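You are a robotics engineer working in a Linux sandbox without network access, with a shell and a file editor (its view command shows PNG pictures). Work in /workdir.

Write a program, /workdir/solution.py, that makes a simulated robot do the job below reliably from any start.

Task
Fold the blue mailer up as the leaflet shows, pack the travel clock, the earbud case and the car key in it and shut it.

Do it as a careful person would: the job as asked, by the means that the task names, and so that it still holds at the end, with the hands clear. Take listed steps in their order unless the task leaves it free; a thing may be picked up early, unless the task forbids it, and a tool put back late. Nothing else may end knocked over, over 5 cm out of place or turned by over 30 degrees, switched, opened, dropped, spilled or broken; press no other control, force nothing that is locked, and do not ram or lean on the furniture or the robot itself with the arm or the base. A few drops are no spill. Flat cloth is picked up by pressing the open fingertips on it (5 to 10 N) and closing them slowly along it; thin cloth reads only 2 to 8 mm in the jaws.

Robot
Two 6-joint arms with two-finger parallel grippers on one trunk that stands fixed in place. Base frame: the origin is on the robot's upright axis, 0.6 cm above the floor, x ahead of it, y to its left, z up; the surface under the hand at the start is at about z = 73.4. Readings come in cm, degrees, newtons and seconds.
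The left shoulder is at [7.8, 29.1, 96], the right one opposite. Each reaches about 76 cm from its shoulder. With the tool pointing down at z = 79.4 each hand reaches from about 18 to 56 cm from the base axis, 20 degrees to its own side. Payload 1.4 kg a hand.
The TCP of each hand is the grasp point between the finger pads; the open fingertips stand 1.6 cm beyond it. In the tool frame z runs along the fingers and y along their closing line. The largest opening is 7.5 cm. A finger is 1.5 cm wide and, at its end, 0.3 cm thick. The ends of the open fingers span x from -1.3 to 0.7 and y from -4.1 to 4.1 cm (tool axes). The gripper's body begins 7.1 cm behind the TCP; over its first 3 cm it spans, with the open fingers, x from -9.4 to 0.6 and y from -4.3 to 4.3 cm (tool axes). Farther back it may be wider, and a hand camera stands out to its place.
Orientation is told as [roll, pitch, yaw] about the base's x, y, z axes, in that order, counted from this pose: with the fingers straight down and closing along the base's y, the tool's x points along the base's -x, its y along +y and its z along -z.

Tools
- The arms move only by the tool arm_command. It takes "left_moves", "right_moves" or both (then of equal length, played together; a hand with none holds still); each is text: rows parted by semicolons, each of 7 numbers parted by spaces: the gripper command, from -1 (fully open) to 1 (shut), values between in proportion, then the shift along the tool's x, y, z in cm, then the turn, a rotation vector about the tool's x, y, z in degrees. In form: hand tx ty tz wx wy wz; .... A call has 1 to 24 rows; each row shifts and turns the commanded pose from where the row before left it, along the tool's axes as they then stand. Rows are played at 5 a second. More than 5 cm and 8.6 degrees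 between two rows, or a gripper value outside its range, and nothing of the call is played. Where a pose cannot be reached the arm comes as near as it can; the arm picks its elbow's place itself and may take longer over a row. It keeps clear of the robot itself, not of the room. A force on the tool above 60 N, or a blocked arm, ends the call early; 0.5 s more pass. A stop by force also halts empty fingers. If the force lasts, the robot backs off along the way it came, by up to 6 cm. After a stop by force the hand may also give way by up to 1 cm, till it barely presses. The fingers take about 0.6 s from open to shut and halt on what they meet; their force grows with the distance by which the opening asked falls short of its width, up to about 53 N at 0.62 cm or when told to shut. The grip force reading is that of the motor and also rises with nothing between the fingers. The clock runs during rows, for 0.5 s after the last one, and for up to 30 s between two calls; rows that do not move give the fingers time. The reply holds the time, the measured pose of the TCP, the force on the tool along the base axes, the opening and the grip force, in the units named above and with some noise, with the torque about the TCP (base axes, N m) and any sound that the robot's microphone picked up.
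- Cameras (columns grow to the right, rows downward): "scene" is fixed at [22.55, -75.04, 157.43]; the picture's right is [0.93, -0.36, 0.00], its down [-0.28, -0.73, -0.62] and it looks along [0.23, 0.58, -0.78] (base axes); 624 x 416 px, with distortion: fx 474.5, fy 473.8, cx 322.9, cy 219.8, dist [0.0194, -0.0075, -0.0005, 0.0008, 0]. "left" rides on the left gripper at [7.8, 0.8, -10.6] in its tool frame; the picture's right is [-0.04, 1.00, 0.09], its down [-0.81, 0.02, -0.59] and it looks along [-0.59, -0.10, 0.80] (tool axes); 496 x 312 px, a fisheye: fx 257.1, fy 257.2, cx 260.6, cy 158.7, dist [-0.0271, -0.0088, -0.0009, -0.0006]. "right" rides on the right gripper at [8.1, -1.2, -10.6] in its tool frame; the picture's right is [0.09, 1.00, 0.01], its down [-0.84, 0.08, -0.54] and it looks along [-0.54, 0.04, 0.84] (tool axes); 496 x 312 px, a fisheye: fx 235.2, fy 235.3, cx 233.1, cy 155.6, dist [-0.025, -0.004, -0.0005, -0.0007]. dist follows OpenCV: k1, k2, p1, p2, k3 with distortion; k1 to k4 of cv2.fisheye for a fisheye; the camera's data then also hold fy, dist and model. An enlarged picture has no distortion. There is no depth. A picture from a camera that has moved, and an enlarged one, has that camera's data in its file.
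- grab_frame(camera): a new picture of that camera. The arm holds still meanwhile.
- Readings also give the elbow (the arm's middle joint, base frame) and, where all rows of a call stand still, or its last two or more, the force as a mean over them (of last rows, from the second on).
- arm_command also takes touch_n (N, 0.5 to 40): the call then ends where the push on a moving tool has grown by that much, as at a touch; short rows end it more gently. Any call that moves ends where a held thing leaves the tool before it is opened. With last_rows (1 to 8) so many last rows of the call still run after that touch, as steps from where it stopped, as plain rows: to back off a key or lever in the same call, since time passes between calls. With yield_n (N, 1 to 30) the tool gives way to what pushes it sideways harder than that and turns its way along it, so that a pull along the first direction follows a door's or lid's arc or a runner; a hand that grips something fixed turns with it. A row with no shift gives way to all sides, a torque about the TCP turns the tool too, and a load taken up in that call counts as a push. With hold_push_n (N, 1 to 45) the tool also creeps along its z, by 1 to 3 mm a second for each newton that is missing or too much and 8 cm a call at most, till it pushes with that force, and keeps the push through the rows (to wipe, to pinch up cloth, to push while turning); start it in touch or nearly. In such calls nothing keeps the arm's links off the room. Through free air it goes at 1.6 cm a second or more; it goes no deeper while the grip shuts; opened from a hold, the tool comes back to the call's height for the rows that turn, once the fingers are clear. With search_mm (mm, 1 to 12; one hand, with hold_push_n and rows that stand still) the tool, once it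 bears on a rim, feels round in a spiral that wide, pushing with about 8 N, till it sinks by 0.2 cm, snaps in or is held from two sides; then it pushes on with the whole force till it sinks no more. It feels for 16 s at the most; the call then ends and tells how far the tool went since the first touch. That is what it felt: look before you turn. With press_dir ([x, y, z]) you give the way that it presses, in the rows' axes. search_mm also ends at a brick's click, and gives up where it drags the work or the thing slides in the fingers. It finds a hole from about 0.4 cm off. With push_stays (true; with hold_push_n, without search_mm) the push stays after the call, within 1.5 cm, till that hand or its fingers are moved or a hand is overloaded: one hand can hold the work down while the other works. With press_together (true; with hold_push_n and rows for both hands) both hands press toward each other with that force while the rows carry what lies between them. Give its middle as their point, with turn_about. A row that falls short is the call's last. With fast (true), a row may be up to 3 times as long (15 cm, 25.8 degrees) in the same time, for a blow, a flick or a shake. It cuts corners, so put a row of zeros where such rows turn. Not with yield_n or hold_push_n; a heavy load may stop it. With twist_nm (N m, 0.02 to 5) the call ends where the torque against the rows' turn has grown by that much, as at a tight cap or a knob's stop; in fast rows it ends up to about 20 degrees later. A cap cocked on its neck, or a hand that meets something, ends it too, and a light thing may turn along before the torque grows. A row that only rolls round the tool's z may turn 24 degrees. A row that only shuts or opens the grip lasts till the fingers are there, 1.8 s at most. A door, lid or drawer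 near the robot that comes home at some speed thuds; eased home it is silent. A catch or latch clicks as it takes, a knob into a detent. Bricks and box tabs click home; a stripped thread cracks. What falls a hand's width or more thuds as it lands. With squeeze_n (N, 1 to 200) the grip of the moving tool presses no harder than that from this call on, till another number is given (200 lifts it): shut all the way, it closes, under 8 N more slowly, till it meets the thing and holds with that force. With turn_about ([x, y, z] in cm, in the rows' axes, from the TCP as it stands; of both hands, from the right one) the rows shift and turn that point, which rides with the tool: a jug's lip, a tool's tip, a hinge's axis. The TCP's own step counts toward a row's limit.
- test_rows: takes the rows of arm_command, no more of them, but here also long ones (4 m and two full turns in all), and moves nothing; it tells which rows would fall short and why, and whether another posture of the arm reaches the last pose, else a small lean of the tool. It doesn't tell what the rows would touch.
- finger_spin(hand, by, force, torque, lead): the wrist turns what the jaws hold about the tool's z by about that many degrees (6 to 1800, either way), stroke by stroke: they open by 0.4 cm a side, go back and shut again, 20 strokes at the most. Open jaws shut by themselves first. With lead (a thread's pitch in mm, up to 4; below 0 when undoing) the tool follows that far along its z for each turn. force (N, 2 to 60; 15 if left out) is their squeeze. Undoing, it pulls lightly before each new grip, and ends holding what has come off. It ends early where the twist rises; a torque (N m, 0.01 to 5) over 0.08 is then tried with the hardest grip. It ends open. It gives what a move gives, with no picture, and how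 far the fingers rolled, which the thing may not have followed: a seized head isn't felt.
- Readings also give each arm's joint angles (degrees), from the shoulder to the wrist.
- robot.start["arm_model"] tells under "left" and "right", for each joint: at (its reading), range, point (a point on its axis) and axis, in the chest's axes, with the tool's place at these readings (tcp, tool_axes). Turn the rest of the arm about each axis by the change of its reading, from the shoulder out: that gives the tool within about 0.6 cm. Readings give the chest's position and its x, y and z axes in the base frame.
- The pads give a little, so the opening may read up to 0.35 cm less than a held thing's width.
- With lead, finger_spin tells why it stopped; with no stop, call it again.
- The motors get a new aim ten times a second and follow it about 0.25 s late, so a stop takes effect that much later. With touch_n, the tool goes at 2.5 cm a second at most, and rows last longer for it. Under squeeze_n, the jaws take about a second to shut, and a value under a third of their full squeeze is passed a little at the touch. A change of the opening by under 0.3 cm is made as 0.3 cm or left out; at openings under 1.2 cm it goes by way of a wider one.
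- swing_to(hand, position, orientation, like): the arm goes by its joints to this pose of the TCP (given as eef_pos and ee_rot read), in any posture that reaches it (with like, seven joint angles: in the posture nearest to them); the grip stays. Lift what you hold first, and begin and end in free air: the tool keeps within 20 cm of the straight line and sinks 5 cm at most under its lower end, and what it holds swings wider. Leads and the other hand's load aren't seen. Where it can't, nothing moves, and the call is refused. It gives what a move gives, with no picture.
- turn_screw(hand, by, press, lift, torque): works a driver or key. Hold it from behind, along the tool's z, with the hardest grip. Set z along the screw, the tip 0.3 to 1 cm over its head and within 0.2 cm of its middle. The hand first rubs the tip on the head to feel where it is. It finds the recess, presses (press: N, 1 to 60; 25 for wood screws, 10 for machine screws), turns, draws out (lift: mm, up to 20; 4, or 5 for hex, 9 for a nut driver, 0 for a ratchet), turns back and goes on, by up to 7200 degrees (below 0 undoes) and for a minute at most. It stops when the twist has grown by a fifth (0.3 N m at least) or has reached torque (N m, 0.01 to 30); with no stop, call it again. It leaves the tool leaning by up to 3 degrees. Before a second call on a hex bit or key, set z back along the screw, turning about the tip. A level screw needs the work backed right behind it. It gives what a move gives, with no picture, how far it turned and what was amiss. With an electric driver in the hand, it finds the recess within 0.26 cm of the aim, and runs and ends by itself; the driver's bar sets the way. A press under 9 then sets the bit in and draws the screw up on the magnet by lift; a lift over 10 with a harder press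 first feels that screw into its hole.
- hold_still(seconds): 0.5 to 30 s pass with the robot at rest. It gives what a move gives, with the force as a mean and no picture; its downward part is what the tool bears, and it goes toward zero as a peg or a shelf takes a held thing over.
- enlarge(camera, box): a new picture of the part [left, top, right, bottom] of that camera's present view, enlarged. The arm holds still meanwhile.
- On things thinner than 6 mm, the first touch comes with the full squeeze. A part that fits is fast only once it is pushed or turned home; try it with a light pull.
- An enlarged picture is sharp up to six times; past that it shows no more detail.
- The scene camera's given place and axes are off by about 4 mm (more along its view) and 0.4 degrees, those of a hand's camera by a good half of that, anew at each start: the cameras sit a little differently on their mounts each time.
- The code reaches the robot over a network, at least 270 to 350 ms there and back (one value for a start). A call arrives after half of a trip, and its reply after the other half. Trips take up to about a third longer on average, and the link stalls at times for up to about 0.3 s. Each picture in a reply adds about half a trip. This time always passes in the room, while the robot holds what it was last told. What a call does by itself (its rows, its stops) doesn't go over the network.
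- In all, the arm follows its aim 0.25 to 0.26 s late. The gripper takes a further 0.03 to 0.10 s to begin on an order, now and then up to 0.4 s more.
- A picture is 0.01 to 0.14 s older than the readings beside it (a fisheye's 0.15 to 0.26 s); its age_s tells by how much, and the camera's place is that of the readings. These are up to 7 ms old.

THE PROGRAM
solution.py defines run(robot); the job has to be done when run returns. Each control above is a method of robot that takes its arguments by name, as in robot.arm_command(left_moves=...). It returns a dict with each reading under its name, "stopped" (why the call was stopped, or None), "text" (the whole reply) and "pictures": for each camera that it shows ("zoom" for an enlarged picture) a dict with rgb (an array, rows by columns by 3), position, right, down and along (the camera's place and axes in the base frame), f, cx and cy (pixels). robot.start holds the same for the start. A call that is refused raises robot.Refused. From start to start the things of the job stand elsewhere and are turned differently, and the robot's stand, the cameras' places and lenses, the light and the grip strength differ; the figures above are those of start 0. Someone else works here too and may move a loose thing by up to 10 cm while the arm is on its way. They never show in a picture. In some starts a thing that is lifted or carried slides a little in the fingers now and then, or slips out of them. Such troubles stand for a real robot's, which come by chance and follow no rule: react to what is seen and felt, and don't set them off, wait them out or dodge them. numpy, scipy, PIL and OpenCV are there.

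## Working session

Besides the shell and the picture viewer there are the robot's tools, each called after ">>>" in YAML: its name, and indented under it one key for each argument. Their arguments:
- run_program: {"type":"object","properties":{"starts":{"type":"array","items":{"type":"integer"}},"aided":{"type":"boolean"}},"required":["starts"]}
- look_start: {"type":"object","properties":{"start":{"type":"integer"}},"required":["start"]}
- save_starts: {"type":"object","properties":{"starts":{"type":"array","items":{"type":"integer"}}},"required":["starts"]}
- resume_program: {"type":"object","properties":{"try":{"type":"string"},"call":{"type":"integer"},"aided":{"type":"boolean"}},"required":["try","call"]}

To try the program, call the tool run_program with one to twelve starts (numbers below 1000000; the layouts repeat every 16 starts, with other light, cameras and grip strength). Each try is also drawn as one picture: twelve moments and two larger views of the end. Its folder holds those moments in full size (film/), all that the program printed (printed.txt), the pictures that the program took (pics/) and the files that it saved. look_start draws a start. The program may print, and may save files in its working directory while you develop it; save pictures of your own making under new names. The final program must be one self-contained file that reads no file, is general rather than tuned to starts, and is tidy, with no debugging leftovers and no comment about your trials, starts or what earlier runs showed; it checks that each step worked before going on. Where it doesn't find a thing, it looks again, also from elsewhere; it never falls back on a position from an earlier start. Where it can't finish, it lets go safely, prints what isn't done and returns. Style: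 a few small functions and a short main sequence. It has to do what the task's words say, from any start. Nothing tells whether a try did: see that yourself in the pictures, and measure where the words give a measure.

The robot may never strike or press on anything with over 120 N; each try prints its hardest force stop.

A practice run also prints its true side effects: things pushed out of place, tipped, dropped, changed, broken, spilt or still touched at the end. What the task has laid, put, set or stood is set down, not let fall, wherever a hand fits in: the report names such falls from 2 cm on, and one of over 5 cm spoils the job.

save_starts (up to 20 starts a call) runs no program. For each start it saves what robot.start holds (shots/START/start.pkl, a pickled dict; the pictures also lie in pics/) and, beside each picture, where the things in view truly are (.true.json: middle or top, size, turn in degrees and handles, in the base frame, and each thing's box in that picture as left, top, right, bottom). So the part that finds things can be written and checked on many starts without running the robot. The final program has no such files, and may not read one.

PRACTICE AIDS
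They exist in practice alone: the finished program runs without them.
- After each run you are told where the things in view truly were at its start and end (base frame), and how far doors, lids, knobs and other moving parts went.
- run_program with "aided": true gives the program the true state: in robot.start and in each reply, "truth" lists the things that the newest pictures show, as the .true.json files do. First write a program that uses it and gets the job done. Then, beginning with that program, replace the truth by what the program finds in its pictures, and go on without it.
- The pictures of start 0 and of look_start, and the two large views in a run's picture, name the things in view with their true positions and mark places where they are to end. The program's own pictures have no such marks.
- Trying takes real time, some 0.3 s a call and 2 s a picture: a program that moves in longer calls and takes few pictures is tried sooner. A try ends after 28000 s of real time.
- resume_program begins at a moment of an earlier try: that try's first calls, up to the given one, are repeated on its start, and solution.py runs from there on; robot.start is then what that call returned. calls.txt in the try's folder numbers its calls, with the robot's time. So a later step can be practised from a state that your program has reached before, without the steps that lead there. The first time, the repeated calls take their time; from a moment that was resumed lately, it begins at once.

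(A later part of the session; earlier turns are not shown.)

```bash
cd /workdir; ls runs | tail -14; wc -l src/*.py; cat src/8_pack.py
```

```text
091_start12
092_start12
093_start16
093_start18
093_start19
093_start20
093_start21
093_start22
093_start23
093_start24
093_start26
093_start28
093_start30
093_start31
   88 src/0_head.py
  244 src/1_arm.py
   87 src/2_mailer.py
  145 src/3_camera.py
  118 src/4_fit.py
  179 src/5_cell.py
  102 src/6_survey.py
  354 src/7_fold.py
  226 src/8_pack.py
   93 src/9_main.py
 1636 total
# ---------------------------------------------------------------- the three things

PACKING_LEAN = 27  # keeps the gripper's body off the upright lid
SLOTS = {'earbud case': -3.6, 'car key': 3.9, 'travel clock': .4}  # u at which each is set down


def grasps(c, thing, lean):
    """(ease, hand, key) for the ways to take a thing across its width, the easiest first."""
    heads = thing.yaw + np.arange(0, 360, 90 if thing.name == 'travel clock' else 180)
    options = [(hand, key([*thing.place, c.level + .6], lean * cs(head), head, 7.5)) for hand, head in product(HANDS, heads)]
    return sorted(((c.ease(hand, k, shifted(k, 0, 0, 8), drawn_back(k, 7)), hand, k) for hand, k in options), key=lambda option: -option[0])


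def rake(c, thing):
    """Draw a thing toward the nearer shoulder with the fingertips."""
    hand = HANDS[int(thing.place[1] < 0)]
    way = unit([6, 30 * SIDE[hand]] - thing.place)
    keys = [key([*(thing.place + far * way), c.level + z], lean * way, np.degrees(np.arctan2(way[1], way[0])), 2)
            for far, z, lean in ((-6, 5, 50), (-6, .7, 50), (0, .7, 35), (7, .7, 20), (5, 7, 20))]
    c.travel(hand, keys[0])
    c.go(hand, *keys[1:], step=1.5)
    c.things[thing.name] = thing._replace(place=thing.place + 9 * way)


def pick_up(c, name, choose, height):
    """Lift a thing with the hand and key that choose gives for it. It is looked at anew on the way down."""
    thing = c.things[name]
    hand, k = choose(thing)
    if c.arms.pose(HANDS[hand == 'left'])[2, 3] < c.level + 16:
        c.stand_by(HANDS[hand == 'left'])
    c.travel(hand, drawn_back(k, 7))
    if not look_closely(c, name, hand, 2):
        survey(c, [name])
        if np.linalg.norm(c.things[name].place - thing.place) > 2:
            raise Stuck('the %s has moved' % name)
        c.travel(hand, drawn_back(k, 7))
    k = on(pose([*c.things[name].place, 0], [0, 0, turn_between(thing, c.things[name])]) @ pose([*-thing.place, 0]), k)
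    c.go(hand, drawn_back(k, 4))
    if c.go(hand, k, step=1, touch_n=8):
        raise Stuck('a finger met something beside the %s' % name)
    look_closely(c, name, hand, 1.3)
    c.go(hand, opened(k, 0), wait=6, squeeze_n=22)
    c.go(hand, shifted(opened(k, 0), 0, 0, height), step=2)
    check_load(c, hand, name)
    return hand


def check_load(c, hand, name):
    c.check_grip(hand, name, SIZES[name][0] - 1.1, SIZES[name][0] + 1)


def set_down(c, hand, k, height, slack):
    name = c.held[hand]
    c.travel(hand, shifted(k, 0, 0, height))
    check_load(c, hand, name)
    c.go(hand, k, step=1, touch_n=10)
    if c.arms.pose(hand)[2, 3] > k.pose[2, 3] + 1.2:
        c.go(hand, k._replace(push=(0, 0, -6)), step=.5, wait=2)
    check_load(c, hand, name)
    loose = opened(k, min(7.5, c.arms.gap(hand) + slack))
    c.go(hand, loose, wait=3, squeeze_n=200)
    c.held[hand] = None
    c.things[name] = c.things[name]._replace(place=apply(k.pose, TIP)[:2], yaw=yaw_of(k.pose))
    c.go(hand, shifted(loose, 0, 0, height), step=2)


def fairway(c):
    """Points of the table over which the blank and the hands may sweep."""
    stations = [c.box, c.station(*SIDEWAYS)]
    boxes = [changed(c.box, s * change(*stations)) for s in np.linspace(0, 1, 12)]
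    turning = [changed(c.station(*a), s * change(c.station(*a), c.station(*b)))
               for a, b in ((SIDEWAYS, HALF_TURNED), (HALF_TURNED, FACING)) for s in np.linspace(0, 1, 6)]
    blank = np.vstack(list(FILL.values()))[::3]
    return cKDTree(np.vstack([apply(M, blank) for M in boxes] + [apply(M, blank[blank[:, 1] < 12]) for M in turning])[:, :2])


def put_aside(c, name):
    """Move a thing to a free place from which it is easily packed."""
    swept, others, goal = fairway(c), np.array([t.place for t in c.things.values() if t.name != name]), {}
    places = np.array(list(product(range(26, 52 + int(c.ahead), 3), range(-54, 55, 3))), float)
    free = np.min([swept.query(places)[0] - 9, on_table(c, places @ [1, 1j]) - 6, cKDTree(others).query(places)[0] - 10], 0)

    def choose(thing):
        options = [(min(2, ease) - lean / 50, hand, k, lean) for lean in (0, 15, -15, 30) for ease, hand, k in grasps(c, thing, lean) if ease > 0]
        options = [(min(merit, elbow_room(c, name, k)), hand, k, lean) for merit, hand, k, lean in options]
        best = []
        for i in np.argsort(np.linalg.norm(places - thing.place, axis=1) - 8 * np.minimum(free, 3))[:25]:
            for merit, hand, k, lean in sorted(options, key=lambda option: -option[0])[:6]:
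                head = np.degrees(np.arctan2(30 * SIDE[hand] - places[i, 1], 6 - places[i, 0]))
                down, up = [key([*places[i], c.level + .6], tilt * cs(head), head) for tilt in (lean, PACKING_LEAN)]
                ease = c.ease(hand, down, up, shifted(down, 0, 0, 8), shifted(up, 0, 0, 8))
                best.append((min(merit, ease) + min(free[i], 3) / 2 - np.linalg.norm(places[i] - thing.place) / 60, hand, k, down))
        if not best:
            rake(c, thing)
            raise Stuck('the %s lay too far out to take' % name)
        _, hand, k, goal['key'] = max(best, key=lambda option: option[0])
        return hand, k
    set_down(c, pick_up(c, name, choose, 4), goal['key'], 4, 2)


def elbow_room(c, name, k):
    """How far the open fingers stay from the other things."""
    fingers = apply(k.pose, [TIP + [0, y, 0] for y in (-4.2, 4.2)])[:, :2]
    return min(np.linalg.norm(fingers - t.place, axis=1).min() - 4 for t in c.things.values() if t.name != name)


def handy(c, name):
    """The best grasp for packing a thing: (merit, hand, key)."""
    return max(((min(ease, 2 * elbow_room(c, name, k) + 1), hand, k) for ease, hand, k in grasps(c, c.things[name], PACKING_LEAN)),
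               key=lambda option: option[0])


def in_box(c, name):
    return apply(inv(c.box), [*c.things[name].place, c.level])[:2]


def packed(c, name):
    return (np.abs(in_box(c, name)) < [8, 5]).all()


def pack(c, name):
    """Lay a thing in the mailer. For the last one the jaws first spread the other two apart."""
    release_front(c)
    merit, hand, _ = handy(c, name)
    if merit < 0:
        return put_aside(c, name)
    if name == 'travel clock':
        def at(z, gap):
            return on(c.box, key([SLOTS[name], 0, z], (0, -PACKING_LEAN), -90, gap))
        c.travel(hand, at(10, 0))
        c.go(hand, at(.9, 0), step=1, touch_n=8)
        wide = min(6.5, c.things[name].width + .4)
        c.go(hand, *[at(.9, gap) for gap in (*np.linspace(0, wide, 12), wide, wide, 4.5)], at(10, 4.5))
    hand = pick_up(c, name, lambda thing: handy(c, name)[1:], 9)
    set_down(c, hand, on(c.box, key([SLOTS[name], 0, .95], (0, -PACKING_LEAN))), 10.5, .6)


def make_room(c):
    """Wedge the things off the side wall with the fingertips, as the lid's wing comes down there."""
    def at(u, z, gap=0):
        return key([u, .2, z], (-18, -24), -90, gap, -1)
    release_front(c)
    role = max('lr', key=lambda role: c.ease(role, at(7, 9), at(8.7, 1.1)))
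    c.travel(role, at(7, 9))
    c.go(role, at(8.1, 5), at(8.7, 3), at(8.7, 1.1), *[at(8.6, 1.1, 1.3)] * 5, at(8.1, 3, 1.3), at(7, 9, 1.3), step=.7)
    c.count['room', c.mirrored] += 1


# ---------------------------------------------------------------- the lid

UPRIGHT = 88  # the back wall's angle between the locked side walls


def fold_wing(c):
    """Sweep the wing round against the lid and squeeze it there, so that it springs back to a right angle."""
    def upright(lid):
        return fold('lid', {'back': UPRIGHT, 'lid': lid}) @ inv(fold('back', {'back': 90}))

    def at(angle, lid=0, off=0, away=0):
        point = spot('wing+', [90, 0, angle], 12.7, 18 + angle / 70, -.25 - off) + [away, 0, 0]
        return on(upright(lid), key(point, (60, 0), 180, max(0, np.interp(angle, [100, 160], [7.6, 6.3]) - point[1]), -1))

    def squeeze(gap, away=0):
        return on(upright(0), key([5.8 + .84 * away, 5.75 + .3 * gap, 14.5 + .54 * away], (57, 0), 180, gap))
    hold_front(c, 10)
    start, lid = max(0, c.angle('wing+') - 10), c.angle('back') + c.angle('lid') - UPRIGHT
    c.travel('r', at(start, lid, 2.5, 5))
    c.go('r', at(start, lid, 2.5), wait=1)
    c.go('r', *[at(a, np.interp(a, [90, 140], [3, 0])) for a in np.linspace(start, 155, 15)])
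    c.go('r', squeeze(0), wait=4, squeeze_n=200)
    c.go('r', *[squeeze(3)] * 3, squeeze(3, 7))
    c.expect({'wing+': 93, 'lid': -2})


def crease_flap(c):
    def at(flap, lid=0, gap=0, away=0):
        T = fold('flap', {'back': UPRIGHT, 'lid': lid, 'flap': flap}) @ inv(fold('back', {'back': 90}))
        return on(T, key([5.3 + away, 5.9, 20.6], (60, 0), 180, gap))
    hold_front(c, 10)
    flap, lid = c.angle('flap'), c.angle('lid')
    c.travel('r', at(flap, lid, 4, 6))
    c.go('r', at(flap, lid, 4), at(flap, lid), wait=3, squeeze_n=200)
    c.check_grip('r', 'flap')
    c.go('r', *[at(flap + (112 - flap) * s, lid - (30 + lid) * s * s) for s in np.linspace(0, 1, 12)], wait=1)
    c.go('r', *[at(112 - 55 * s, 21 * s * s - 30) for s in np.linspace(0, 1, 6)], *[at(57, -9, 3)] * 3, at(57, -9, 3, 7))
    c.held[c.hand('r')] = None
    c.expect({'flap': 52, 'lid': -9})


def shut(c):
    """While the left hand backs the box, one finger of the right tucks the flap in and the other lowers the lid."""
    def backing(off=0, away=0, force=0):
        return key([.3 - away, 7 + off, 2.8 + .3 * away], (-58, 5), push=(0, -force, 0))

    def astride(lid, flap, force=0, off=0):
        point = spot('flap', [90, lid, flap], 0, 28.1, -.35 - off)
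        span = spot('lid', [90, lid], 0, 20.1, -.2) - point
        roll = min(np.interp(lid, [0, 50], [-10, 5]), -np.degrees(np.arctan2(span[2], span[1])))
        k = key(point, (np.interp(lid, [0, 50], [45, 25]), 0), 0, min(7.4, np.linalg.norm(span)), 1, (0, *(-force * cs(90 + lid))))
        return on(about(point, [-roll, 0, 0]), k)

    def on_lid(lid, off=0, force=0):
        return key(spot('lid', [90, lid], 0, 20.3, -.2 - off), (25, np.interp(lid, [71, 81], [-35, -5])), 0,
                   np.interp(lid, [71, 81], [5, 7]), -1, (0, 0, -force))
    release_front(c)
    lid, flap, hand = c.angle('lid'), c.angle('flap'), c.hand('r')
    c.travel('l', backing(2.5, 8))
    c.go('l', backing(2), backing(), wait=1)
    if lid < 70:
        c.travel('r', astride(lid, flap, off=2.5))
        c.go('r', *[astride(lid + (42 - lid) * s, flap + 10 * s) for s in np.linspace(0, 1, 8)], wait=1)
        c.go('r', *[astride(42, 60 + 60 * s, min(4, 8 * s)) for s in np.linspace(0, 1, 10)])
        c.go('l', backing(force=2))
        c.arms.trim[hand] = change(c.arms.pose(hand), c.placed('r', astride(42, 120)).pose)
        c.go('r', astride(42, 120, 4), wait=1)
        c.go('r', *[astride(a, np.interp(a, [60, 71], [120, 108]), 4) for a in np.linspace(42, 71, 16)], wait=1)
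        c.arms.trim[hand] = np.zeros(6)
        c.go('r', *[on_lid(a) for a in np.linspace(73, 81, 5)])
    else:
        c.travel('r', on_lid(81, 5))
    c.go('r', *[on_lid(a) for a in np.linspace(82, 91, 5)], on_lid(91, 0, 6), step=1, wait=1)
    c.go('r', on_lid(90), on_lid(90, 1), on_lid(90, 6))
    c.go('l', backing(2.5), backing(2.5, 8))
    c.expect({'lid': 90, 'flap': 90})
```

```bash
cd /workdir; cat src/9_main.py; cat src/5_cell.py
```

```text
# ---------------------------------------------------------------- the job

Step = namedtuple('Step', 'what done do')


def work(c, *steps, tries=4):
    """Again and again do the first of the steps that the cameras do not show as done."""
    counts = dict.fromkeys(steps, 0)
    while step := next((s for s in steps if not s.done()), None):
        counts[step] += 1
        if counts[step] > tries:
            raise Stuck('could not ' + step.what)
        try:
            step.do(c)
        except Stuck as why:
            print('To %s: %s' % (step.what, why))
            withdraw(c, keep=('mailer', 'base'))
        c.look()


def withdraw(c, keep=()):
    for hand in map(c.hand, 'rl'):
        if c.held[hand] not in keep and (c.held[hand] or c.arms.pose(hand)[2, 3] < c.level + 21):
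            with suppress(Stuck):
                c.let_go(hand)


def bent(c, least, *names):
    return lambda: sum(map(c.angle, names)) > least


def facing(c):
    return Step('turn the mailer to the robot', lambda: at_station(c, FACING), face_robot)


def lay_ready(c):
    c.mirrored = bool(abs(yaw_of(c.box)) > 90)
    for name in SLOTS:
        work(c, Step('move the %s out of the way' % name, lambda: fairway(c).query(c.things[name].place)[0] > 7, lambda c: put_aside(c, name)), tries=8)
    work(c, Step('slide the blank into reach', lambda: at_station(c, LAID, 2.5, 6), shove), tries=12)


def raise_walls(c):
    work(c, Step('lift the front wall', bent(c, 15, 'front'), prise_front))
    work(c, Step("lift the lid's flap", bent(c, 15, 'back', 'lid', 'flap'), prise_flap),
         Step('raise the back wall', bent(c, 36, 'back'), raise_back),
         Step('crease the back wall', lambda: c.angle('back') > 75 and 'base' not in c.held.values(), crease_back))
    work(c, Step('raise the front wall', bent(c, 42, 'front'), raise_front), facing(c))


def ear_steps(c):
    return [Step('fold the %s ear' % wall, bent(c, 65, wall + ' ear+'), lambda c, wall=wall: fold_ear(c, wall)) for wall in ('back', 'front')]


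def fold_ears(c):
    for c.mirrored in (c.mirrored, not c.mirrored):
        work(c, facing(c), *ear_steps(c))


def lock_sides(c):
    for c.mirrored in (c.mirrored, not c.mirrored):
        work(c, facing(c), Step('lift the side flap', bent(c, 11, 'outer+', 'top+', 'inner+'), prise_side),
             Step('raise the side wall', lambda: 2 * c.angle('outer+') + c.angle('inner+') > 42, raise_side),
             Step('lock the side wall', lambda: c.count['tabs', c.mirrored] > 1 and bent(c, 255, 'outer+', 'top+', 'inner+')(), lock_side))


def pack_things(c):
    work(c, facing(c), *[Step('pack the ' + name, lambda name=name: packed(c, name), lambda c, name=name: pack(c, name)) for name in SLOTS], tries=8)
    for c.mirrored in (c.mirrored, not c.mirrored):
        work(c, facing(c), Step('make room by the side wall', lambda: c.count['room', c.mirrored], make_room))


def close_lid(c):
    for c.mirrored in (c.mirrored, not c.mirrored):
        work(c, facing(c), Step("fold the lid's wing", bent(c, 80, 'wing+'), fold_wing))
    work(c, Step("crease the lid's flap", lambda: c.angle('flap') > (35 if c.angle('lid') < 40 else 75), crease_flap),
         Step('shut the lid', bent(c, 174, 'back', 'lid'), shut))


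STAGES = (('find the mailer', calibrate), ('find the three things', survey), ('lay the blank ready', lay_ready),
          ('raise the front and back walls', raise_walls), ('fold the ears in', fold_ears), ('lock the side walls', lock_sides),
          ('pack the three things', pack_things), ('shut the lid', close_lid))


def run(robot):
    c = Cell(robot)
    for index, (_, stage) in enumerate(STAGES):
        try:
            stage(c)
        except Stuck as why:
            print('Stopped: %s. Not done: %s.' % (why, '; '.join(what for what, _ in STAGES[index:])))
            return withdraw(c)
    print('The mailer is folded, packed and shut.')
# ---------------------------------------------------------------- the work cell

# Places of the left hand's camera, each with the point that it looks at; z is counted from the table.
EYES = {'front': ((23, 31, 30), (40, 5, 4)), 'side': ((38, 39, 25), (40, 11, 0)), 'rear': ((51, 33, 26), (42, 6, 2)),
        'far': ((28, 48, 27), (40, 8, 3)), 'top': ((35, 9, 31), (36, 0, 0))}


class Cell:
    """What is known of the table and the mailer, and the hands' moves in the mailer's frame."""

    def __init__(self, robot):
        self.arms, self.random = Arms(robot), np.random.default_rng(0)
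        self.box, self.angles, self.mirrored = None, dict.fromkeys(HINGES, 0.), False
        self.level, self.ahead = 74., 0.  # height of the card on the table; how much farther out the table makes us work
        self.held, self.grasp = dict.fromkeys(HANDS), None
        self.count = Counter()  # how often those steps were done that the cameras cannot vouch for
        self.scene, self.seen, self.table, self.things = None, None, None, {}
        self.mounts = {h: inv(self.arms.read(h)) @ given_pose(robot.start['pictures'][h]) for h in HANDS}

    def hand(self, role):
        return role if role in HANDS else HANDS[(role == 'r') != self.mirrored]

    def hinge(self, name):
        return name.translate(str.maketrans('+-', '-+')) if self.mirrored else name

    def angle(self, name):
        return self.angles[self.hinge(name)]

    def expect(self, angles):
        self.angles.update({self.hinge(name): angle for name, angle in angles.items()})

    def station(self, x, y, yaw):
        T = pose([x + self.ahead, y, self.level], [0, 0, yaw])
        return MIRROR_Y @ T @ MIRROR_X if self.mirrored else T

    def placed(self, role, k, box=None):
        """A key in the base frame. Keys for 'l' and 'r' are in the mailer's frame, those for 'left' and 'right' are not."""
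        if role in HANDS:
            return k
        M = (self.box if box is None else box) @ (MIRROR_X if self.mirrored else np.eye(4))
        return Key(M @ k.pose @ (MIRROR_Y if self.mirrored else np.eye(4)), k.gap, M[:3, :3] @ k.push)

    def go(self, role, *keys, **options):
        return self.arms.move({self.hand(role): [self.placed(role, k) for k in keys]}, **options)

    def ease(self, role, *keys, box=None):
        """How well a hand gets to all these keys; below zero it does not."""
        hand, worst = self.hand(role), 9
        for k in keys:
            T = self.placed(role, k, box).pose
            worst = min(worst, margin(hand, T, self.arms.error[hand][:6]) / 4 - 1)
            worst = min(worst, room_to_chest(balls(hand, T, k.gap)) - 1.5) if worst > 0 else worst
        return worst

    def travel(self, role, k, make_way=True):
        """Go to a key through free air, by a detour if the straight way is not clear."""
        hand, k = self.hand(role), self.placed(role, k)
        other, start = HANDS[hand == 'left'], self.arms.pose(hand)
        if not self.held[other] and room_between(balls(hand, *k[:2]), balls(other, self.arms.pose(other), 7.5)) < 4 and make_way:
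            self.stand_by(other, 'far')
        neighbour = balls(other, self.arms.pose(other), self.arms.gap(other))
        card = cKDTree([[0, 0, 0]] if self.box is None else np.vstack([apply(self.box @ fold(n, self.angles), FILL[n]) for n in PANELS]))

        def room(T):
            B = balls(hand, T, max(k.gap, self.arms.gap(hand)))
            return min(room_to_chest(B), room_between(B, neighbour), (card.query(B)[0] - RADII).min(),
                       (B[:, 2] - RADII).min() - self.level - 1.5, 66 + self.ahead - (B[:, 0] + RADII).max(),
                       margin(hand, T, self.arms.error[hand][:6]) / 3 + 2)

        def lack(stops):
            worst = 0
            for T in (T for A, B in zip([start] + stops, stops) for T in between(hand, A, B, 3, 12)):
                worst = max(worst, min(2.5, *(free + .2 * distance(T, end) @ [1, .2] for end, free in ends)) - .4 - room(T))
                if worst >= least:
                    break
            return worst
        ends, way, least = [(T, room(T)) for T in (start, k.pose)], None, 2
        straight = between(hand, start, k.pose, 3, 12)
        for spread in np.arange(150) ** .6:
            via = changed(straight[self.random.integers(len(straight))], spread * self.random.normal([0, 0, .3, 0, 0, 0], [.6] * 3 + [1] * 3))
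            stops = [via, k.pose] if spread else [k.pose]
            if least > 0 and (short := lack(stops)) < least:
                way, least = stops, short
        if way is None:
            raise Stuck('no free way for the %s hand' % hand)
        self.go(hand, *[Key(T, k.gap) for T in way], step=4.5, wait=1)
        self.arms.sync(hand)

    def let_go(self, role):
        """Open the jaws a little and draw the tool back along itself."""
        hand = self.hand(role)
        here = Key(self.arms.pose(hand), min(7.5, self.arms.gap(hand) + (2.5 if self.arms.gap(hand) > .1 else 0)))
        self.held[hand], self.arms.trim[hand] = None, np.zeros(6)
        back = max((by for by in (2, 4, 6, 7.5) if self.ease(hand, drawn_back(here, by)) > -1), default=0)
        self.go(hand, here, here, here, drawn_back(here, back), squeeze_n=200)

    def gaze(self, hand, eye, target):
        """The key at which a hand's camera stands at the eye and sees the target past its fingertips."""
        camera = looking(*np.multiply([eye, target], [1, SIDE[hand], 1]) + [self.ahead, 0, self.level])
        return Key(camera @ pose(turn=[0, -17, 0]) @ pose(turn=[0, 0, 90]) @ inv(self.mounts[hand]), 7.5)

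    def stand_by(self, role, eye='front'):
        hand = self.hand(role)
        if self.held[hand]:
            self.let_go(hand)
        self.travel(hand, self.gaze(hand, *EYES[eye]), eye == 'top')

    def check_grip(self, role, what, least=.1, most=.5):
        if not least < self.arms.gap(self.hand(role)) < most:
            raise Stuck('the %s is not in the jaws' % what)
        self.held[self.hand(role)] = what

    def overview(self):
        """The scene camera's picture, enlarged round the mailer."""
        points = np.vstack([apply(self.box @ fold(n, self.angles), FILL[n]) for n in PANELS])
        pixels = self.scene.pixels(np.vstack([points + [x, y, 0] for x, y in product((-4, 4), repeat=2)]))
        size = self.scene.data['rgb'].shape[1::-1]
        return Picture(self.arms, 'scene', np.clip([pixels.min(0), pixels.max(0)], 0, size).ravel().tolist())

    def views(self, hands, eyes):
        """Pictures from those of the named places that the hands get to."""
        pictures = []
        for hand, eye in product(hands, eyes):
            with suppress(Stuck):
                self.stand_by(hand, eye)
                pictures.append(Picture(self.arms, hand))
        return pictures

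    def look(self):
        """Bring the mailer's pose and angles in line with what the free hands' cameras and the scene camera see."""
        free = sorted((h for h in HANDS if not self.held[h]), key=lambda h: -self.arms.pose(h)[2, 3])
        for eyes in (('rear', 'side', 'front')[len(free) - 1:], ('rear', 'far', 'front')):
            pictures = self.views(free, eyes) + [self.overview()]
            evidence, expected = Evidence(pictures, apply(self.box, [0, 3, 5]), self.level), state_of(self.box, self.angles)
            self.seen[2] += 360 * round((expected[2] - self.seen[2]) / 360)
            state = fit_state(evidence, self.seen, expected)
            self.box = pose([*state[:2], self.level], [0, 0, state[2]])
            if evidence.share(state) > .6:
                self.seen, self.angles = state, dict(zip(HINGES, state[3:]))
                return
        raise Stuck('the mailer cannot be made out')


def calibration_views(c, hand, count=18):
    """Pictures of the flat blank from poses like those that the folding will use."""
    here, keys, outline = Picture(c.arms, hand), [], apply(c.box, OUTLINE[::5])
    height, width = here.data['rgb'].shape[:2]
    for attempt in range(6000):
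        x, y, z, lean_x, lean_y, head = c.random.uniform([28, -10, 8, -45, -10, 60], [50, 28, 22, 10, 60, 230])
        k = key([x, y * SIDE[hand], z + c.level], (lean_x, lean_y * SIDE[hand]), head * SIDE[hand], 7.5)
        pixels = here.pixels(outline, k.pose @ c.mounts[hand]) / [width, height]
        if len(keys) < count and (np.abs(pixels - [.5, .25]) < [.42, .25]).all(1).mean() > .55 - attempt / 8000 and c.ease(hand, k) > 1.5:
            keys.append(k)
    pictures = [here]
    while keys:
        keys.sort(key=lambda k: -distance(k.pose, c.arms.pose(hand)) @ [2, 1])
        c.travel(hand, keys.pop())
        pictures.append(Picture(c.arms, hand))
    c.stand_by(hand)
    return pictures


def calibrate(c):
    """Find the blank, and measure on it where the hands and the cameras truly are."""
    for _ in range(3):
        pictures = c.views(HANDS, ['rear']) + c.views(HANDS, ['side', 'far', 'front'])
        c.scene = Picture(c.arms, 'scene')
        c.box = find_blank(pictures + [c.scene], c.level)
        if c.box is None:
            continue
        pictures += [c.overview()] + calibration_views(c, 'left') + calibration_views(c, 'right') + [c.scene]
        for reaches in ((40, 30, 20, 12, 8, 5, 3, 3), (10, 5, 3, 3)):
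            c.box, agreeing = fit_errors(c.arms, pictures, c.box, reaches)
        c.level, c.seen = c.box[2, 3], state_of(c.box, c.angles)
        if agreeing > .75:
            return
    raise Stuck('the flat mailer could not be made out')
```

```bash
cd /workdir; cat src/7_fold.py
```

```text
# ---------------------------------------------------------------- laying the blank ready

LAID, SIDEWAYS, HALF_TURNED, FACING = (39, -1, 1), (38.5, -1, 7), (43, -1, -45), (39.5, 0, -90)  # stations of the mailer: x, y, yaw
# Inner corners of the outline in which a fingertip can push: u, v and the range of the ways that it can push.
NOOKS = [(15.5, 6.3, 180, 270), (15.5, -6.3, 90, 180), (11.2, 12.6, 140, 260), (8.8, 23.6, 180, 255), (0, -11.7, 45, 90)]


def pushes():
    """Pushes on the flat blank, in complex numbers: the nook, and the blank's turn and shift along the push."""
    middle, gyration, rows = 6.3j, 15.5, []
    for (u, v, first, last), share, side, length in product(NOOKS, np.linspace(0, 1, 7), (1, -1), (2, 4, 7, 11, 16)):
        nook, way = complex(side * u, v), cs(first + share * (last - first)) @ [side, 1j]
        centre = middle + 1j * way * gyration ** 2 / ((np.conj(nook - middle) * way).imag + 1e-6)
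        turns = np.exp(1j * np.linspace(0, length, 6) / abs(nook - centre) * np.sign((np.conj(nook - centre) * way).imag))
        rows.append((nook, turns, centre * (1 - turns)))
    return map(np.array, zip(*rows))


def flat(T):
    return complex(*T[:2, 0]), complex(*T[:2, 3])


def at_station(c, station, far=2.5, angle=7):
    return (distance(c.box, c.station(*station)) < [far, angle]).all()


def best_pushes(c):
    """(nook, the fingertip's track, the blank's pose after it) for the pushes that, with one more, get nearest to the station."""
    nooks, turns, shifts = pushes()
    (turn, shift), (goal_turn, goal_shift), rim = flat(c.box), flat(c.station(*LAID)), OUTLINE[::12, :2] @ [1, 1j]
    limit = max(62.5 + c.ahead, (turn * rim + shift).real.max())

    def outcome(turn, shift):
        tips, turn, shift = shift + turn * (turns * nooks[:, None] + shifts), turn * turns, shift + turn * shifts
        trouble = np.maximum(0, (turn[..., None] * rim + shift[..., None]).real.max((1, 2)) - limit) * 2
        trouble += 99 * ((np.hypot(tips.real - 6, np.abs(tips.imag) - 30) > 60) | (tips.real < 24) | (on_table(c, tips) < 3)).any(1)
        trouble += 9 * np.maximum(0, 6 - on_table(c, shift + 6.3j * turn)[:, -1])
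        off = np.abs(shift - goal_shift + 6.3j * (turn - goal_turn))[:, -1], 16 * np.angle(turn[:, -1] / goal_turn)
        return turn[:, -1], shift[:, -1], tips, trouble, np.hypot(*off)
    next_turns, next_shifts, tips, trouble, miss = outcome(turn, shift)
    after = [np.add(*outcome(t, s)[3:]).min() if bad < 99 else 0 for t, s, bad in zip(next_turns, next_shifts, trouble)]
    for i in np.argsort(trouble + .5 * miss + np.minimum(miss, np.add(after, 1)) + c.random.normal(0, .3, len(miss)))[:60]:
        yield nooks[i], tips[i], pose([next_shifts[i].real, next_shifts[i].imag, c.level], [0, 0, np.angle(next_turns[i], deg=True)])


def shove(c):
    """Push the flat blank toward its station with a fingertip that slides on the table."""
    for nook, tips, box in best_pushes(c):
        entry, *track = [np.array([p.real, p.imag]) for p in (tips[0] + 2.2 * flat(c.box)[0] * clearest_way(nook), *tips)]
        ways = unit(np.gradient(track, axis=0))
        path = [(entry, 5, (0, 0, 0)), (entry, 1, (0, 0, 0)), (entry, -.15, (0, 0, -3))] + [(p, -.15, (*3 * w, -3)) for p, w in zip(track, ways)]
        options = []
        for hand, lean, head in product(HANDS, (0, -12, 15), range(0, 360, 30)):
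            keys = [key([*p, c.level + z], lean * unit([6, 30 * SIDE[hand]] - entry), head, push=push) for p, z, push in path]
            if (ease := c.ease(hand, *keys[::2])) > 0 and (dig := digging(hand, keys[3].pose, ways[0])) < .8:
                options.append((min(3, ease) - abs(lean) / 25 - 6 * max(.3, dig) + c.random.normal(0, .3), hand, keys))
        if options:
            _, hand, keys = max(options, key=lambda option: option[0])
            c.stand_by(HANDS[hand == 'left'], 'far')
            c.travel(hand, keys[0])
            c.go(hand, *keys[1:3], step=1.5, wait=2)
            c.go(hand, *keys[3:], step=1.2, wait=1)
            c.box = box
            return c.let_go(hand)
    raise Stuck('no hand gets at the blank')


def clearest_way(nook):
    ways = np.exp(1j * np.radians(np.arange(0, 360, 10)))
    points = np.c_[(nook + 2.2 * ways).real, (nook + 2.2 * ways).imag]
    return ways[np.min([outside(p.corners, points) for p in PANELS.values()], 0).argmax()]


# ---------------------------------------------------------------- ways to handle the card

def pin(c, role, point, lean, force, what='card'):
    """Hold the card down with a fingertip."""
    if c.held[c.hand(role)]:
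        c.let_go(role)
    c.travel(role, key([*point, 7], lean, 180))
    c.go(role, *[key([*point, z], lean, 180) for z in (2, 1, .5)],
         *[key([*point, .15], lean, 180, push=(0, 0, -f)) for f in np.linspace(0, force, 4)], wait=1)
    c.held[c.hand(role)] = what


def unpin(c, role, point, lean, height=8, back=0):
    c.go(role, *[key([point[0], point[1] - back * z, z], lean, 180) for z in (0, .2, .8, height)])
    c.held[c.hand(role)] = None


def prise(c, role, hinge, out, length, head, push, lift=5):
    """Bend a flat panel up: a fingertip presses on its cut edge and takes it along by friction."""
    way = cs(out)

    def at(far, z, along=0, up=0):
        return key([*(hinge + far * way), z], 7 * way, head, 4, np.sign(cs(head - 90) @ way), [*along * way, up])
    c.travel(role, at(length + .5, 6))
    c.go(role, at(length + .5, 1), wait=1)
    c.go(role, *[at(length + .5, -.15, 0, -7)] * 2, *[at(length, -.15, *-f) for f in np.linspace((6, 7), (push, 5), 5)], step=.5, wait=1)
    c.go(role, *[at(*(length * cs(a) - [0, .15]), *(lift * min(1, a / 20) * cs(a + 90) - push * cs(a)))
                 for a in 65 * np.linspace(0, 1, 20) ** 2], wait=1)
    c.go(role, at(*(length + 2.5) * cs(45)), at(length + 2, 9))


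def grip(hinge, out, head, slant, angle, far=3, gap=0, rise=None):
    """The jaws round a panel that stands up by this angle, that far from its hinge; rise is the tool's own angle."""
    way, tilt = cs(out), 90 - (angle if rise is None else rise)
    T = pose(np.add(hinge, far * np.r_[cs(angle)[0] * way, cs(angle)[1]]), [-tilt * way[1], tilt * way[0], 0])
    return on(T, key([0, 0, 0], slant * cs(head), head, gap))


def pinch(c, role, name, handle, angle, least_rise=33):
    rise = max(least_rise, angle)
    c.travel(role, grip(*handle, angle + 6, 9.5, 3.5, rise + 6))
    c.go(role, *[grip(*handle, angle + up, far, gap, rise) for up, far, gap in ((0, 7.5, 3.5), (1, 5, 2.7), (3, 3, 1.7), (3, 3, 0))],
         step=1.3, wait=3, squeeze_n=200)
    c.check_grip(role, name)


def carry(c, role, k, station):
    """Slide the mailer to a station, or as far toward it as the hand can go."""
    by = change(c.box, c.station(*station))
    boxes = [changed(c.box, s * by) for s in np.linspace(0, 1, 9)]
    while len(boxes) > 1 and c.ease(role, k, box=boxes[-1]) < -.5:
        boxes.pop()
    c.go(c.hand(role), *[c.placed(role, shifted(k, 0, 0, .25), box) for box in boxes], step=2, turn=5, wait=1)
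    c.box = boxes[-1]
    c.check_grip(role, c.held[c.hand(role)])


# ---------------------------------------------------------------- the front and the back wall

FRONT_HANDLE, FRONT_HOLD = ((-2, -5.9, 0), -90, 180, 12), ((-4.8, -5.9, 0), -90, 180, 35)
BASE_PIN = (-2, -3.5), (-8, -46)


def flap_handle(back):
    return (-1, *([5.9, 0] + 17.77 * cs(back))), 90, 180, 6


def prise_front(c):
    pin(c, 'l', (-3, -.3), (-5, 30), 32)
    prise(c, 'r', np.array([-3, -5.9]), -90, 6.29, 180, 15)
    unpin(c, 'l', (-3, -.3), (-5, 30))
    c.expect({'front': 28})


def prise_flap(c):
    pin(c, 'r', (-1.5, 18.5), (-6, -33), 32)
    prise(c, 'l', np.array([-1.5, 23.67]), 90, 5.76, 180, 13)
    unpin(c, 'r', (-1.5, 18.5), (-6, -33))
    c.expect({'flap': 28})


def raise_back(c):
    """Pull the back wall up by the lid's flap. The base stays pinned, as the lid's weight would now tip it over."""
    start = max(0, c.angle('back') + .65 * c.angle('lid'))
    pinch(c, 'l', 'flap', flap_handle(start), sum(map(c.angle, ('back', 'lid', 'flap'))))
    if c.held[c.hand('r')] != 'base':
        carry(c, 'l', grip(*flap_handle(start), 33 + .47 * start), SIDEWAYS)
        c.expect({'flap': 32})
        c.look()
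        pin(c, 'r', *BASE_PIN, 16, 'base')
    c.go('l', *[grip(*flap_handle(b), 33 + .47 * b)._replace(push=[0, *(1.3 * cs(b + 90) + np.interp(b, [30, 90], [5, 2]) * cs(b))])
                for b in np.linspace(start, 130, 23)], step=2, wait=1)
    c.go('l', *[shifted(grip(*flap_handle(b), 50 + .3 * b), 0, 0, .5) for b in np.linspace(120, 62, 8)],
         *[grip(*flap_handle(62), 70, far, gap) for far, gap in ((3, 1.5), (3, 3), (3, 4), (9, 4))])
    c.held[c.hand('l')] = None
    c.expect({'back': 55, 'lid': -2, 'flap': 3})


def crease_back(c):
    """Bend the back wall nearly flat onto the base, so that it springs back to upright."""
    def at(angle, force=0, off=0):
        return key(spot('back', [angle], -2, 11.5, -.3) + [0, off, .4 * off], (-5, np.interp(angle, [55, 135], [62, 12])), 180,
                   push=(0, -.2 * force, -force))
    start = min(75, c.angle('back'))
    c.travel('l', at(start - 15, off=3))
    if c.held[c.hand('r')] != 'base':
        pin(c, 'r', *BASE_PIN, 16, 'base')
    c.go('l', *[at(a) for a in np.linspace(start - 15, 132, 12)])
    c.go('l', *[at(*step) for step in ((143, 6), (150, 16), (157, 22), (164, 27))], step=.3, wait=2)
    unpin(c, 'r', *BASE_PIN, 1.6, 1)
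    c.go('l', *[at(a) for a in np.linspace(145, 65, 12)], at(65, off=8))
    c.let_go('r')
    c.expect({'back': 88, 'lid': -12, 'back ear+': -40, 'back ear-': -40})


def raise_front(c):
    """Crease the front wall, and begin to turn the mailer by it toward the robot."""
    pinch(c, 'r', 'front wall', FRONT_HANDLE, c.angle('front'))
    c.go('r', *[shifted(grip(*FRONT_HANDLE, a), 0, 0, .3) for a in (*np.linspace(max(33, c.angle('front')), 105, 12), 105, 90, 75, 60)])
    carry(c, 'r', grip(*FRONT_HANDLE, 57), HALF_TURNED)
    c.let_go('r')
    c.expect({'front': 54})


def face_robot(c):
    """Bring the mailer before the robot by its front wall, with the hand and grip that get it farthest."""
    release_front(c)
    angle, by = c.angle('front'), change(c.box, c.station(*FACING))

    def merit(option):
        role, handle = option
        eases = [c.ease(role, grip(*handle, angle + 6, 9.5), grip(*handle, angle))]
        eases += [c.ease(role, grip(*handle, max(angle, 80)), box=changed(c.box, s * by)) for s in np.linspace(0, 1, 7)]
        return np.minimum.accumulate(np.clip(eases, -.5, 1)).sum()
    role, handle = max(((role, ((-s * u, -5.9, 0), -90, 90 + 90 * s, slant)) for role, s, (u, slant) in
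                        product('lr', (1, -1), ((2, 12), (4, 22), (4.8, 34), (0, 0)))), key=merit)
    pinch(c, role, 'front wall', handle, angle)
    c.go(role, *[grip(*handle, a) for a in np.linspace(angle, max(angle, 80), 5)])
    carry(c, role, grip(*handle, max(angle, 80)), FACING)
    c.go(role, *[grip(*handle, a) for a in np.linspace(max(angle, 80), max(angle, 62), 4)])
    c.let_go(role)


# ---------------------------------------------------------------- the ears and the side walls

# The tool's lean (u, v) and heading at an ear's angle.
EAR_POSTURES = {'back': [(-37, 60, -3, -70), (0, 60, 1, -75), (45, 50, -10, -90), (90, 38, -35, -105), (130, 25, -45, -95)],
                'front': [(0, 15, -28, -160), (45, 30, -20, -130), (90, 30, -15, -135), (120, 30, 0, -165), (150, 35, 3, -170)]}


def release_front(c):
    """End the hold on the front wall. While no side wall keeps it up, it is eased down first."""
    for hand in HANDS:
        if c.held[hand] == 'mailer':
            if max(c.angle('outer+'), c.angle('outer-')) < 80:
                c.go(hand, *[on(about(apply(c.box, [0, -5.9, 0]), a * c.box[:3, 0]), c.grasp) for a in np.linspace(0, 32, 5)])
                c.expect({'front': 52})
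            c.let_go(hand)
            c.look()


def hold_front(c, force=4):
    """The left hand holds the front wall upright, and by it the mailer."""
    hand = c.hand('l')
    if c.held[hand] != 'mailer' or c.arms.gap(hand) < .1:
        release_front(c)
        pinch(c, 'l', 'front wall', FRONT_HOLD, c.angle('front'), 60)
        c.go('l', *[grip(*FRONT_HOLD, a)._replace(push=(0, 0, -4)) for a in np.linspace(max(60, c.angle('front')), 90, 5)], wait=1)
        c.expect({'front': 89})
        if not at_station(c, FACING, 1.3, 3):
            carry(c, 'l', grip(*FRONT_HOLD, 90), FACING)
        c.held[hand], c.grasp = 'mailer', c.placed('l', grip(*FRONT_HOLD, 90))
        c.go(hand, c.grasp._replace(push=(0, 0, -min(force, 10))), wait=1)
        c.look()
    c.go(hand, c.grasp._replace(push=(0, 0, -force)))


def fold_ear(c, wall):
    """Sweep an ear round with the fingertips, so far that it springs back to a right angle."""
    name, postures, way = wall + ' ear+', np.array(EAR_POSTURES[wall]), 1 if wall == 'back' else -1

    def at(angle, off=0, away=0):
        *lean, head = [np.interp(angle, postures[:, 0], column) for column in postures.T[1:]]
        v, u = off * cs(max(angle, 0))
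        return key(spot(name, [np.clip(c.angle(wall), 80, 88), angle], 13.9, 8.9 * way, -.5) + [u + away, v * way, .6 * away], lean, head)
    hold_front(c)
    start = np.clip(c.angle(name), -50, 70)
    c.travel('r', at(start, 2.5, 6))
    c.go('r', at(start, 2.5), wait=1)
    c.go('r', *[at(a) for a in np.linspace(start, 169 + 3 * way, 17)], wait=2)
    c.go('r', *[at(a) for a in np.linspace(150, 80, 5)], at(80, 0, 8))
    c.expect({name: 89})


def side_handle(outer):
    return np.insert([9.83, 0] + 6.99 * cs(outer), 1, -1.5), 0, -90, 15


def prise_side(c):
    hold_front(c, 20)
    prise(c, 'r', np.array([16.82, -1.5]), 0, 6.14, -90, 12, 3)
    hold_front(c)
    c.expect({'outer+': 4, 'inner+': 14})


def raise_side(c):
    hold_front(c)
    outer, rise = c.angle('outer+'), sum(map(c.angle, ('outer+', 'top+', 'inner+')))
    pinch(c, 'r', 'side flap', side_handle(outer), rise)
    c.go('r', *[grip(*side_handle(o), e) for o, e in np.linspace((outer, max(33, rise)), (85, 85), 9)], wait=1)
    c.go('r', *[grip(*side_handle(o), 80) for o in (65, 45)], *[grip(*side_handle(45), 80, far, 4) for far in (3, 3, 9)])
    c.held[c.hand('r')] = None
    c.expect({'outer+': 34, 'inner+': 27})


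def nudge_back(c):
    """Set the back wall upright by a push on the lid's wing."""
    def at(angle, away=0):
        return key(spot('back', [angle], 12.3, 19.3, -.4) + [away, 0, 0], (45, -8), -90)
    hold_front(c)
    start = c.angle('back') + c.angle('lid') / 2 - 13
    c.travel('r', at(start, 5))
    c.go('r', *[at(a) for a in (start, *np.linspace(start, 92, 6), 92, 80)], at(80, 5))
    c.expect({'back': 89})


def roll_side(c):
    """Push the side flap up and over the ears, and gather it between the jaws, low down so that its tabs do not jam."""
    def on_inner(outer, top, inner, far, lean, gap=None, off=0):
        point = spot('inner+', [outer, top, inner], 16.82 + far, -1.5, -.25 - off)
        return key(point, (lean, -28), -90, 10.05 - point[0] if gap is None else gap, 1)

    def on_outer(outer, lean, gap, off=0):
        return key(spot('outer+', [outer], 14.3, -1.5, -.25 - off), (lean, -28), -90, gap, -1)
    outer, inner = c.angle('outer+'), c.angle('top+') + c.angle('inner+')
    if inner < 65:
        c.travel('r', shifted(on_inner(outer, 0, inner, 3, 55, 0, 2), 3, 0, 3))
        c.go('r', on_inner(outer, 0, inner, 3, 55, 0, 2),
             *[on_inner(outer + (90 - outer) * s, 0, inner, 3 - .8 * s, 55 - 35 * s, 4.5 * s * s) for s in np.linspace(0, 1, 7)])
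        c.go('r', *[on_inner(90, 78 * s, inner + (57 - inner) * min(1, 2 * s), 2.2 + 2.2 * s, 20 - 26 * s, 4.5) for s in np.linspace(0, 1, 10)])
    else:
        c.travel('r', shifted(on_outer(outer, 58, 7.5, 1), 6, 0, 4))
        c.go('r', on_outer(outer, 58, 7.5, 1), *[on_outer(a, 58, 7) for a in np.linspace(outer, 90, 7)], on_outer(90, 30, 5))
    c.go('r', on_inner(90, 78, 57, 4.4, -6))
    c.go('r', *[key([u, -.5, z], (lean, -28), -90, 10.05 - u, 1) for u, z, lean in np.linspace((6.1, 1.4, -4), (9, 1.7, 0), 10)], step=.4, wait=1)


def lock_side(c):
    """Roll the side wall over and press its tabs home with the palm, while the jaws just keep them over their slots."""
    def astride(z, gap):
        return key([9.5, -.5, z], (0, -28), -90, gap)

    def palm(z, gap, force=0):
        return key([9.5, 3, z], (0, -47), -90, gap, push=(0, 0, -force))

    def clicked():
        return c.arms.heard.count('click') > 1
    if c.angle('outer-') < 80:
        nudge_back(c)
        c.look()
    hold_front(c, 5)
    hand, c.arms.heard = c.hand('r'), ''
    roll_side(c)
    c.expect({'outer+': 47, 'top+': 40, 'inner+': 70})
    c.go('r', *[astride(1.7, 1.7)] * 3, palm(3.1, 1.7), step=1)
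    for slack in (.11, .07, .17):
        if not clicked():
            c.go('r', palm(2.8, 1.7), palm(2.8, 0), wait=3, squeeze_n=200)
            c.check_grip('r', 'side wall', .4, 1.15)
            gap = min(.87, c.arms.gap(hand)) + slack
            c.go('r', *[palm(2.8, 1.6)] * 3, palm(2.8, gap), wait=4)
            for z, force in ((1.6, 1), (1.3, 5), (1.2, 10), (1.1, 15)):
                if not clicked() and np.linalg.norm(c.arms.reply[hand + '_ft_force']) < 37:
                    c.go('r', palm(z, gap, force), step=.3, wait=1)
            c.go('r', palm(2.8, gap))
    c.go('r', *[palm(3, 3)] * 3, palm(5, 3), shifted(astride(9, 3), 0, -1, 0))
    c.held[hand] = None
    c.count['tabs', c.mirrored] += 1 + clicked()
    c.expect({'outer+': 90, 'top+': 80, 'inner+': 100, 'front ear+': 90, 'back ear+': 90})
```

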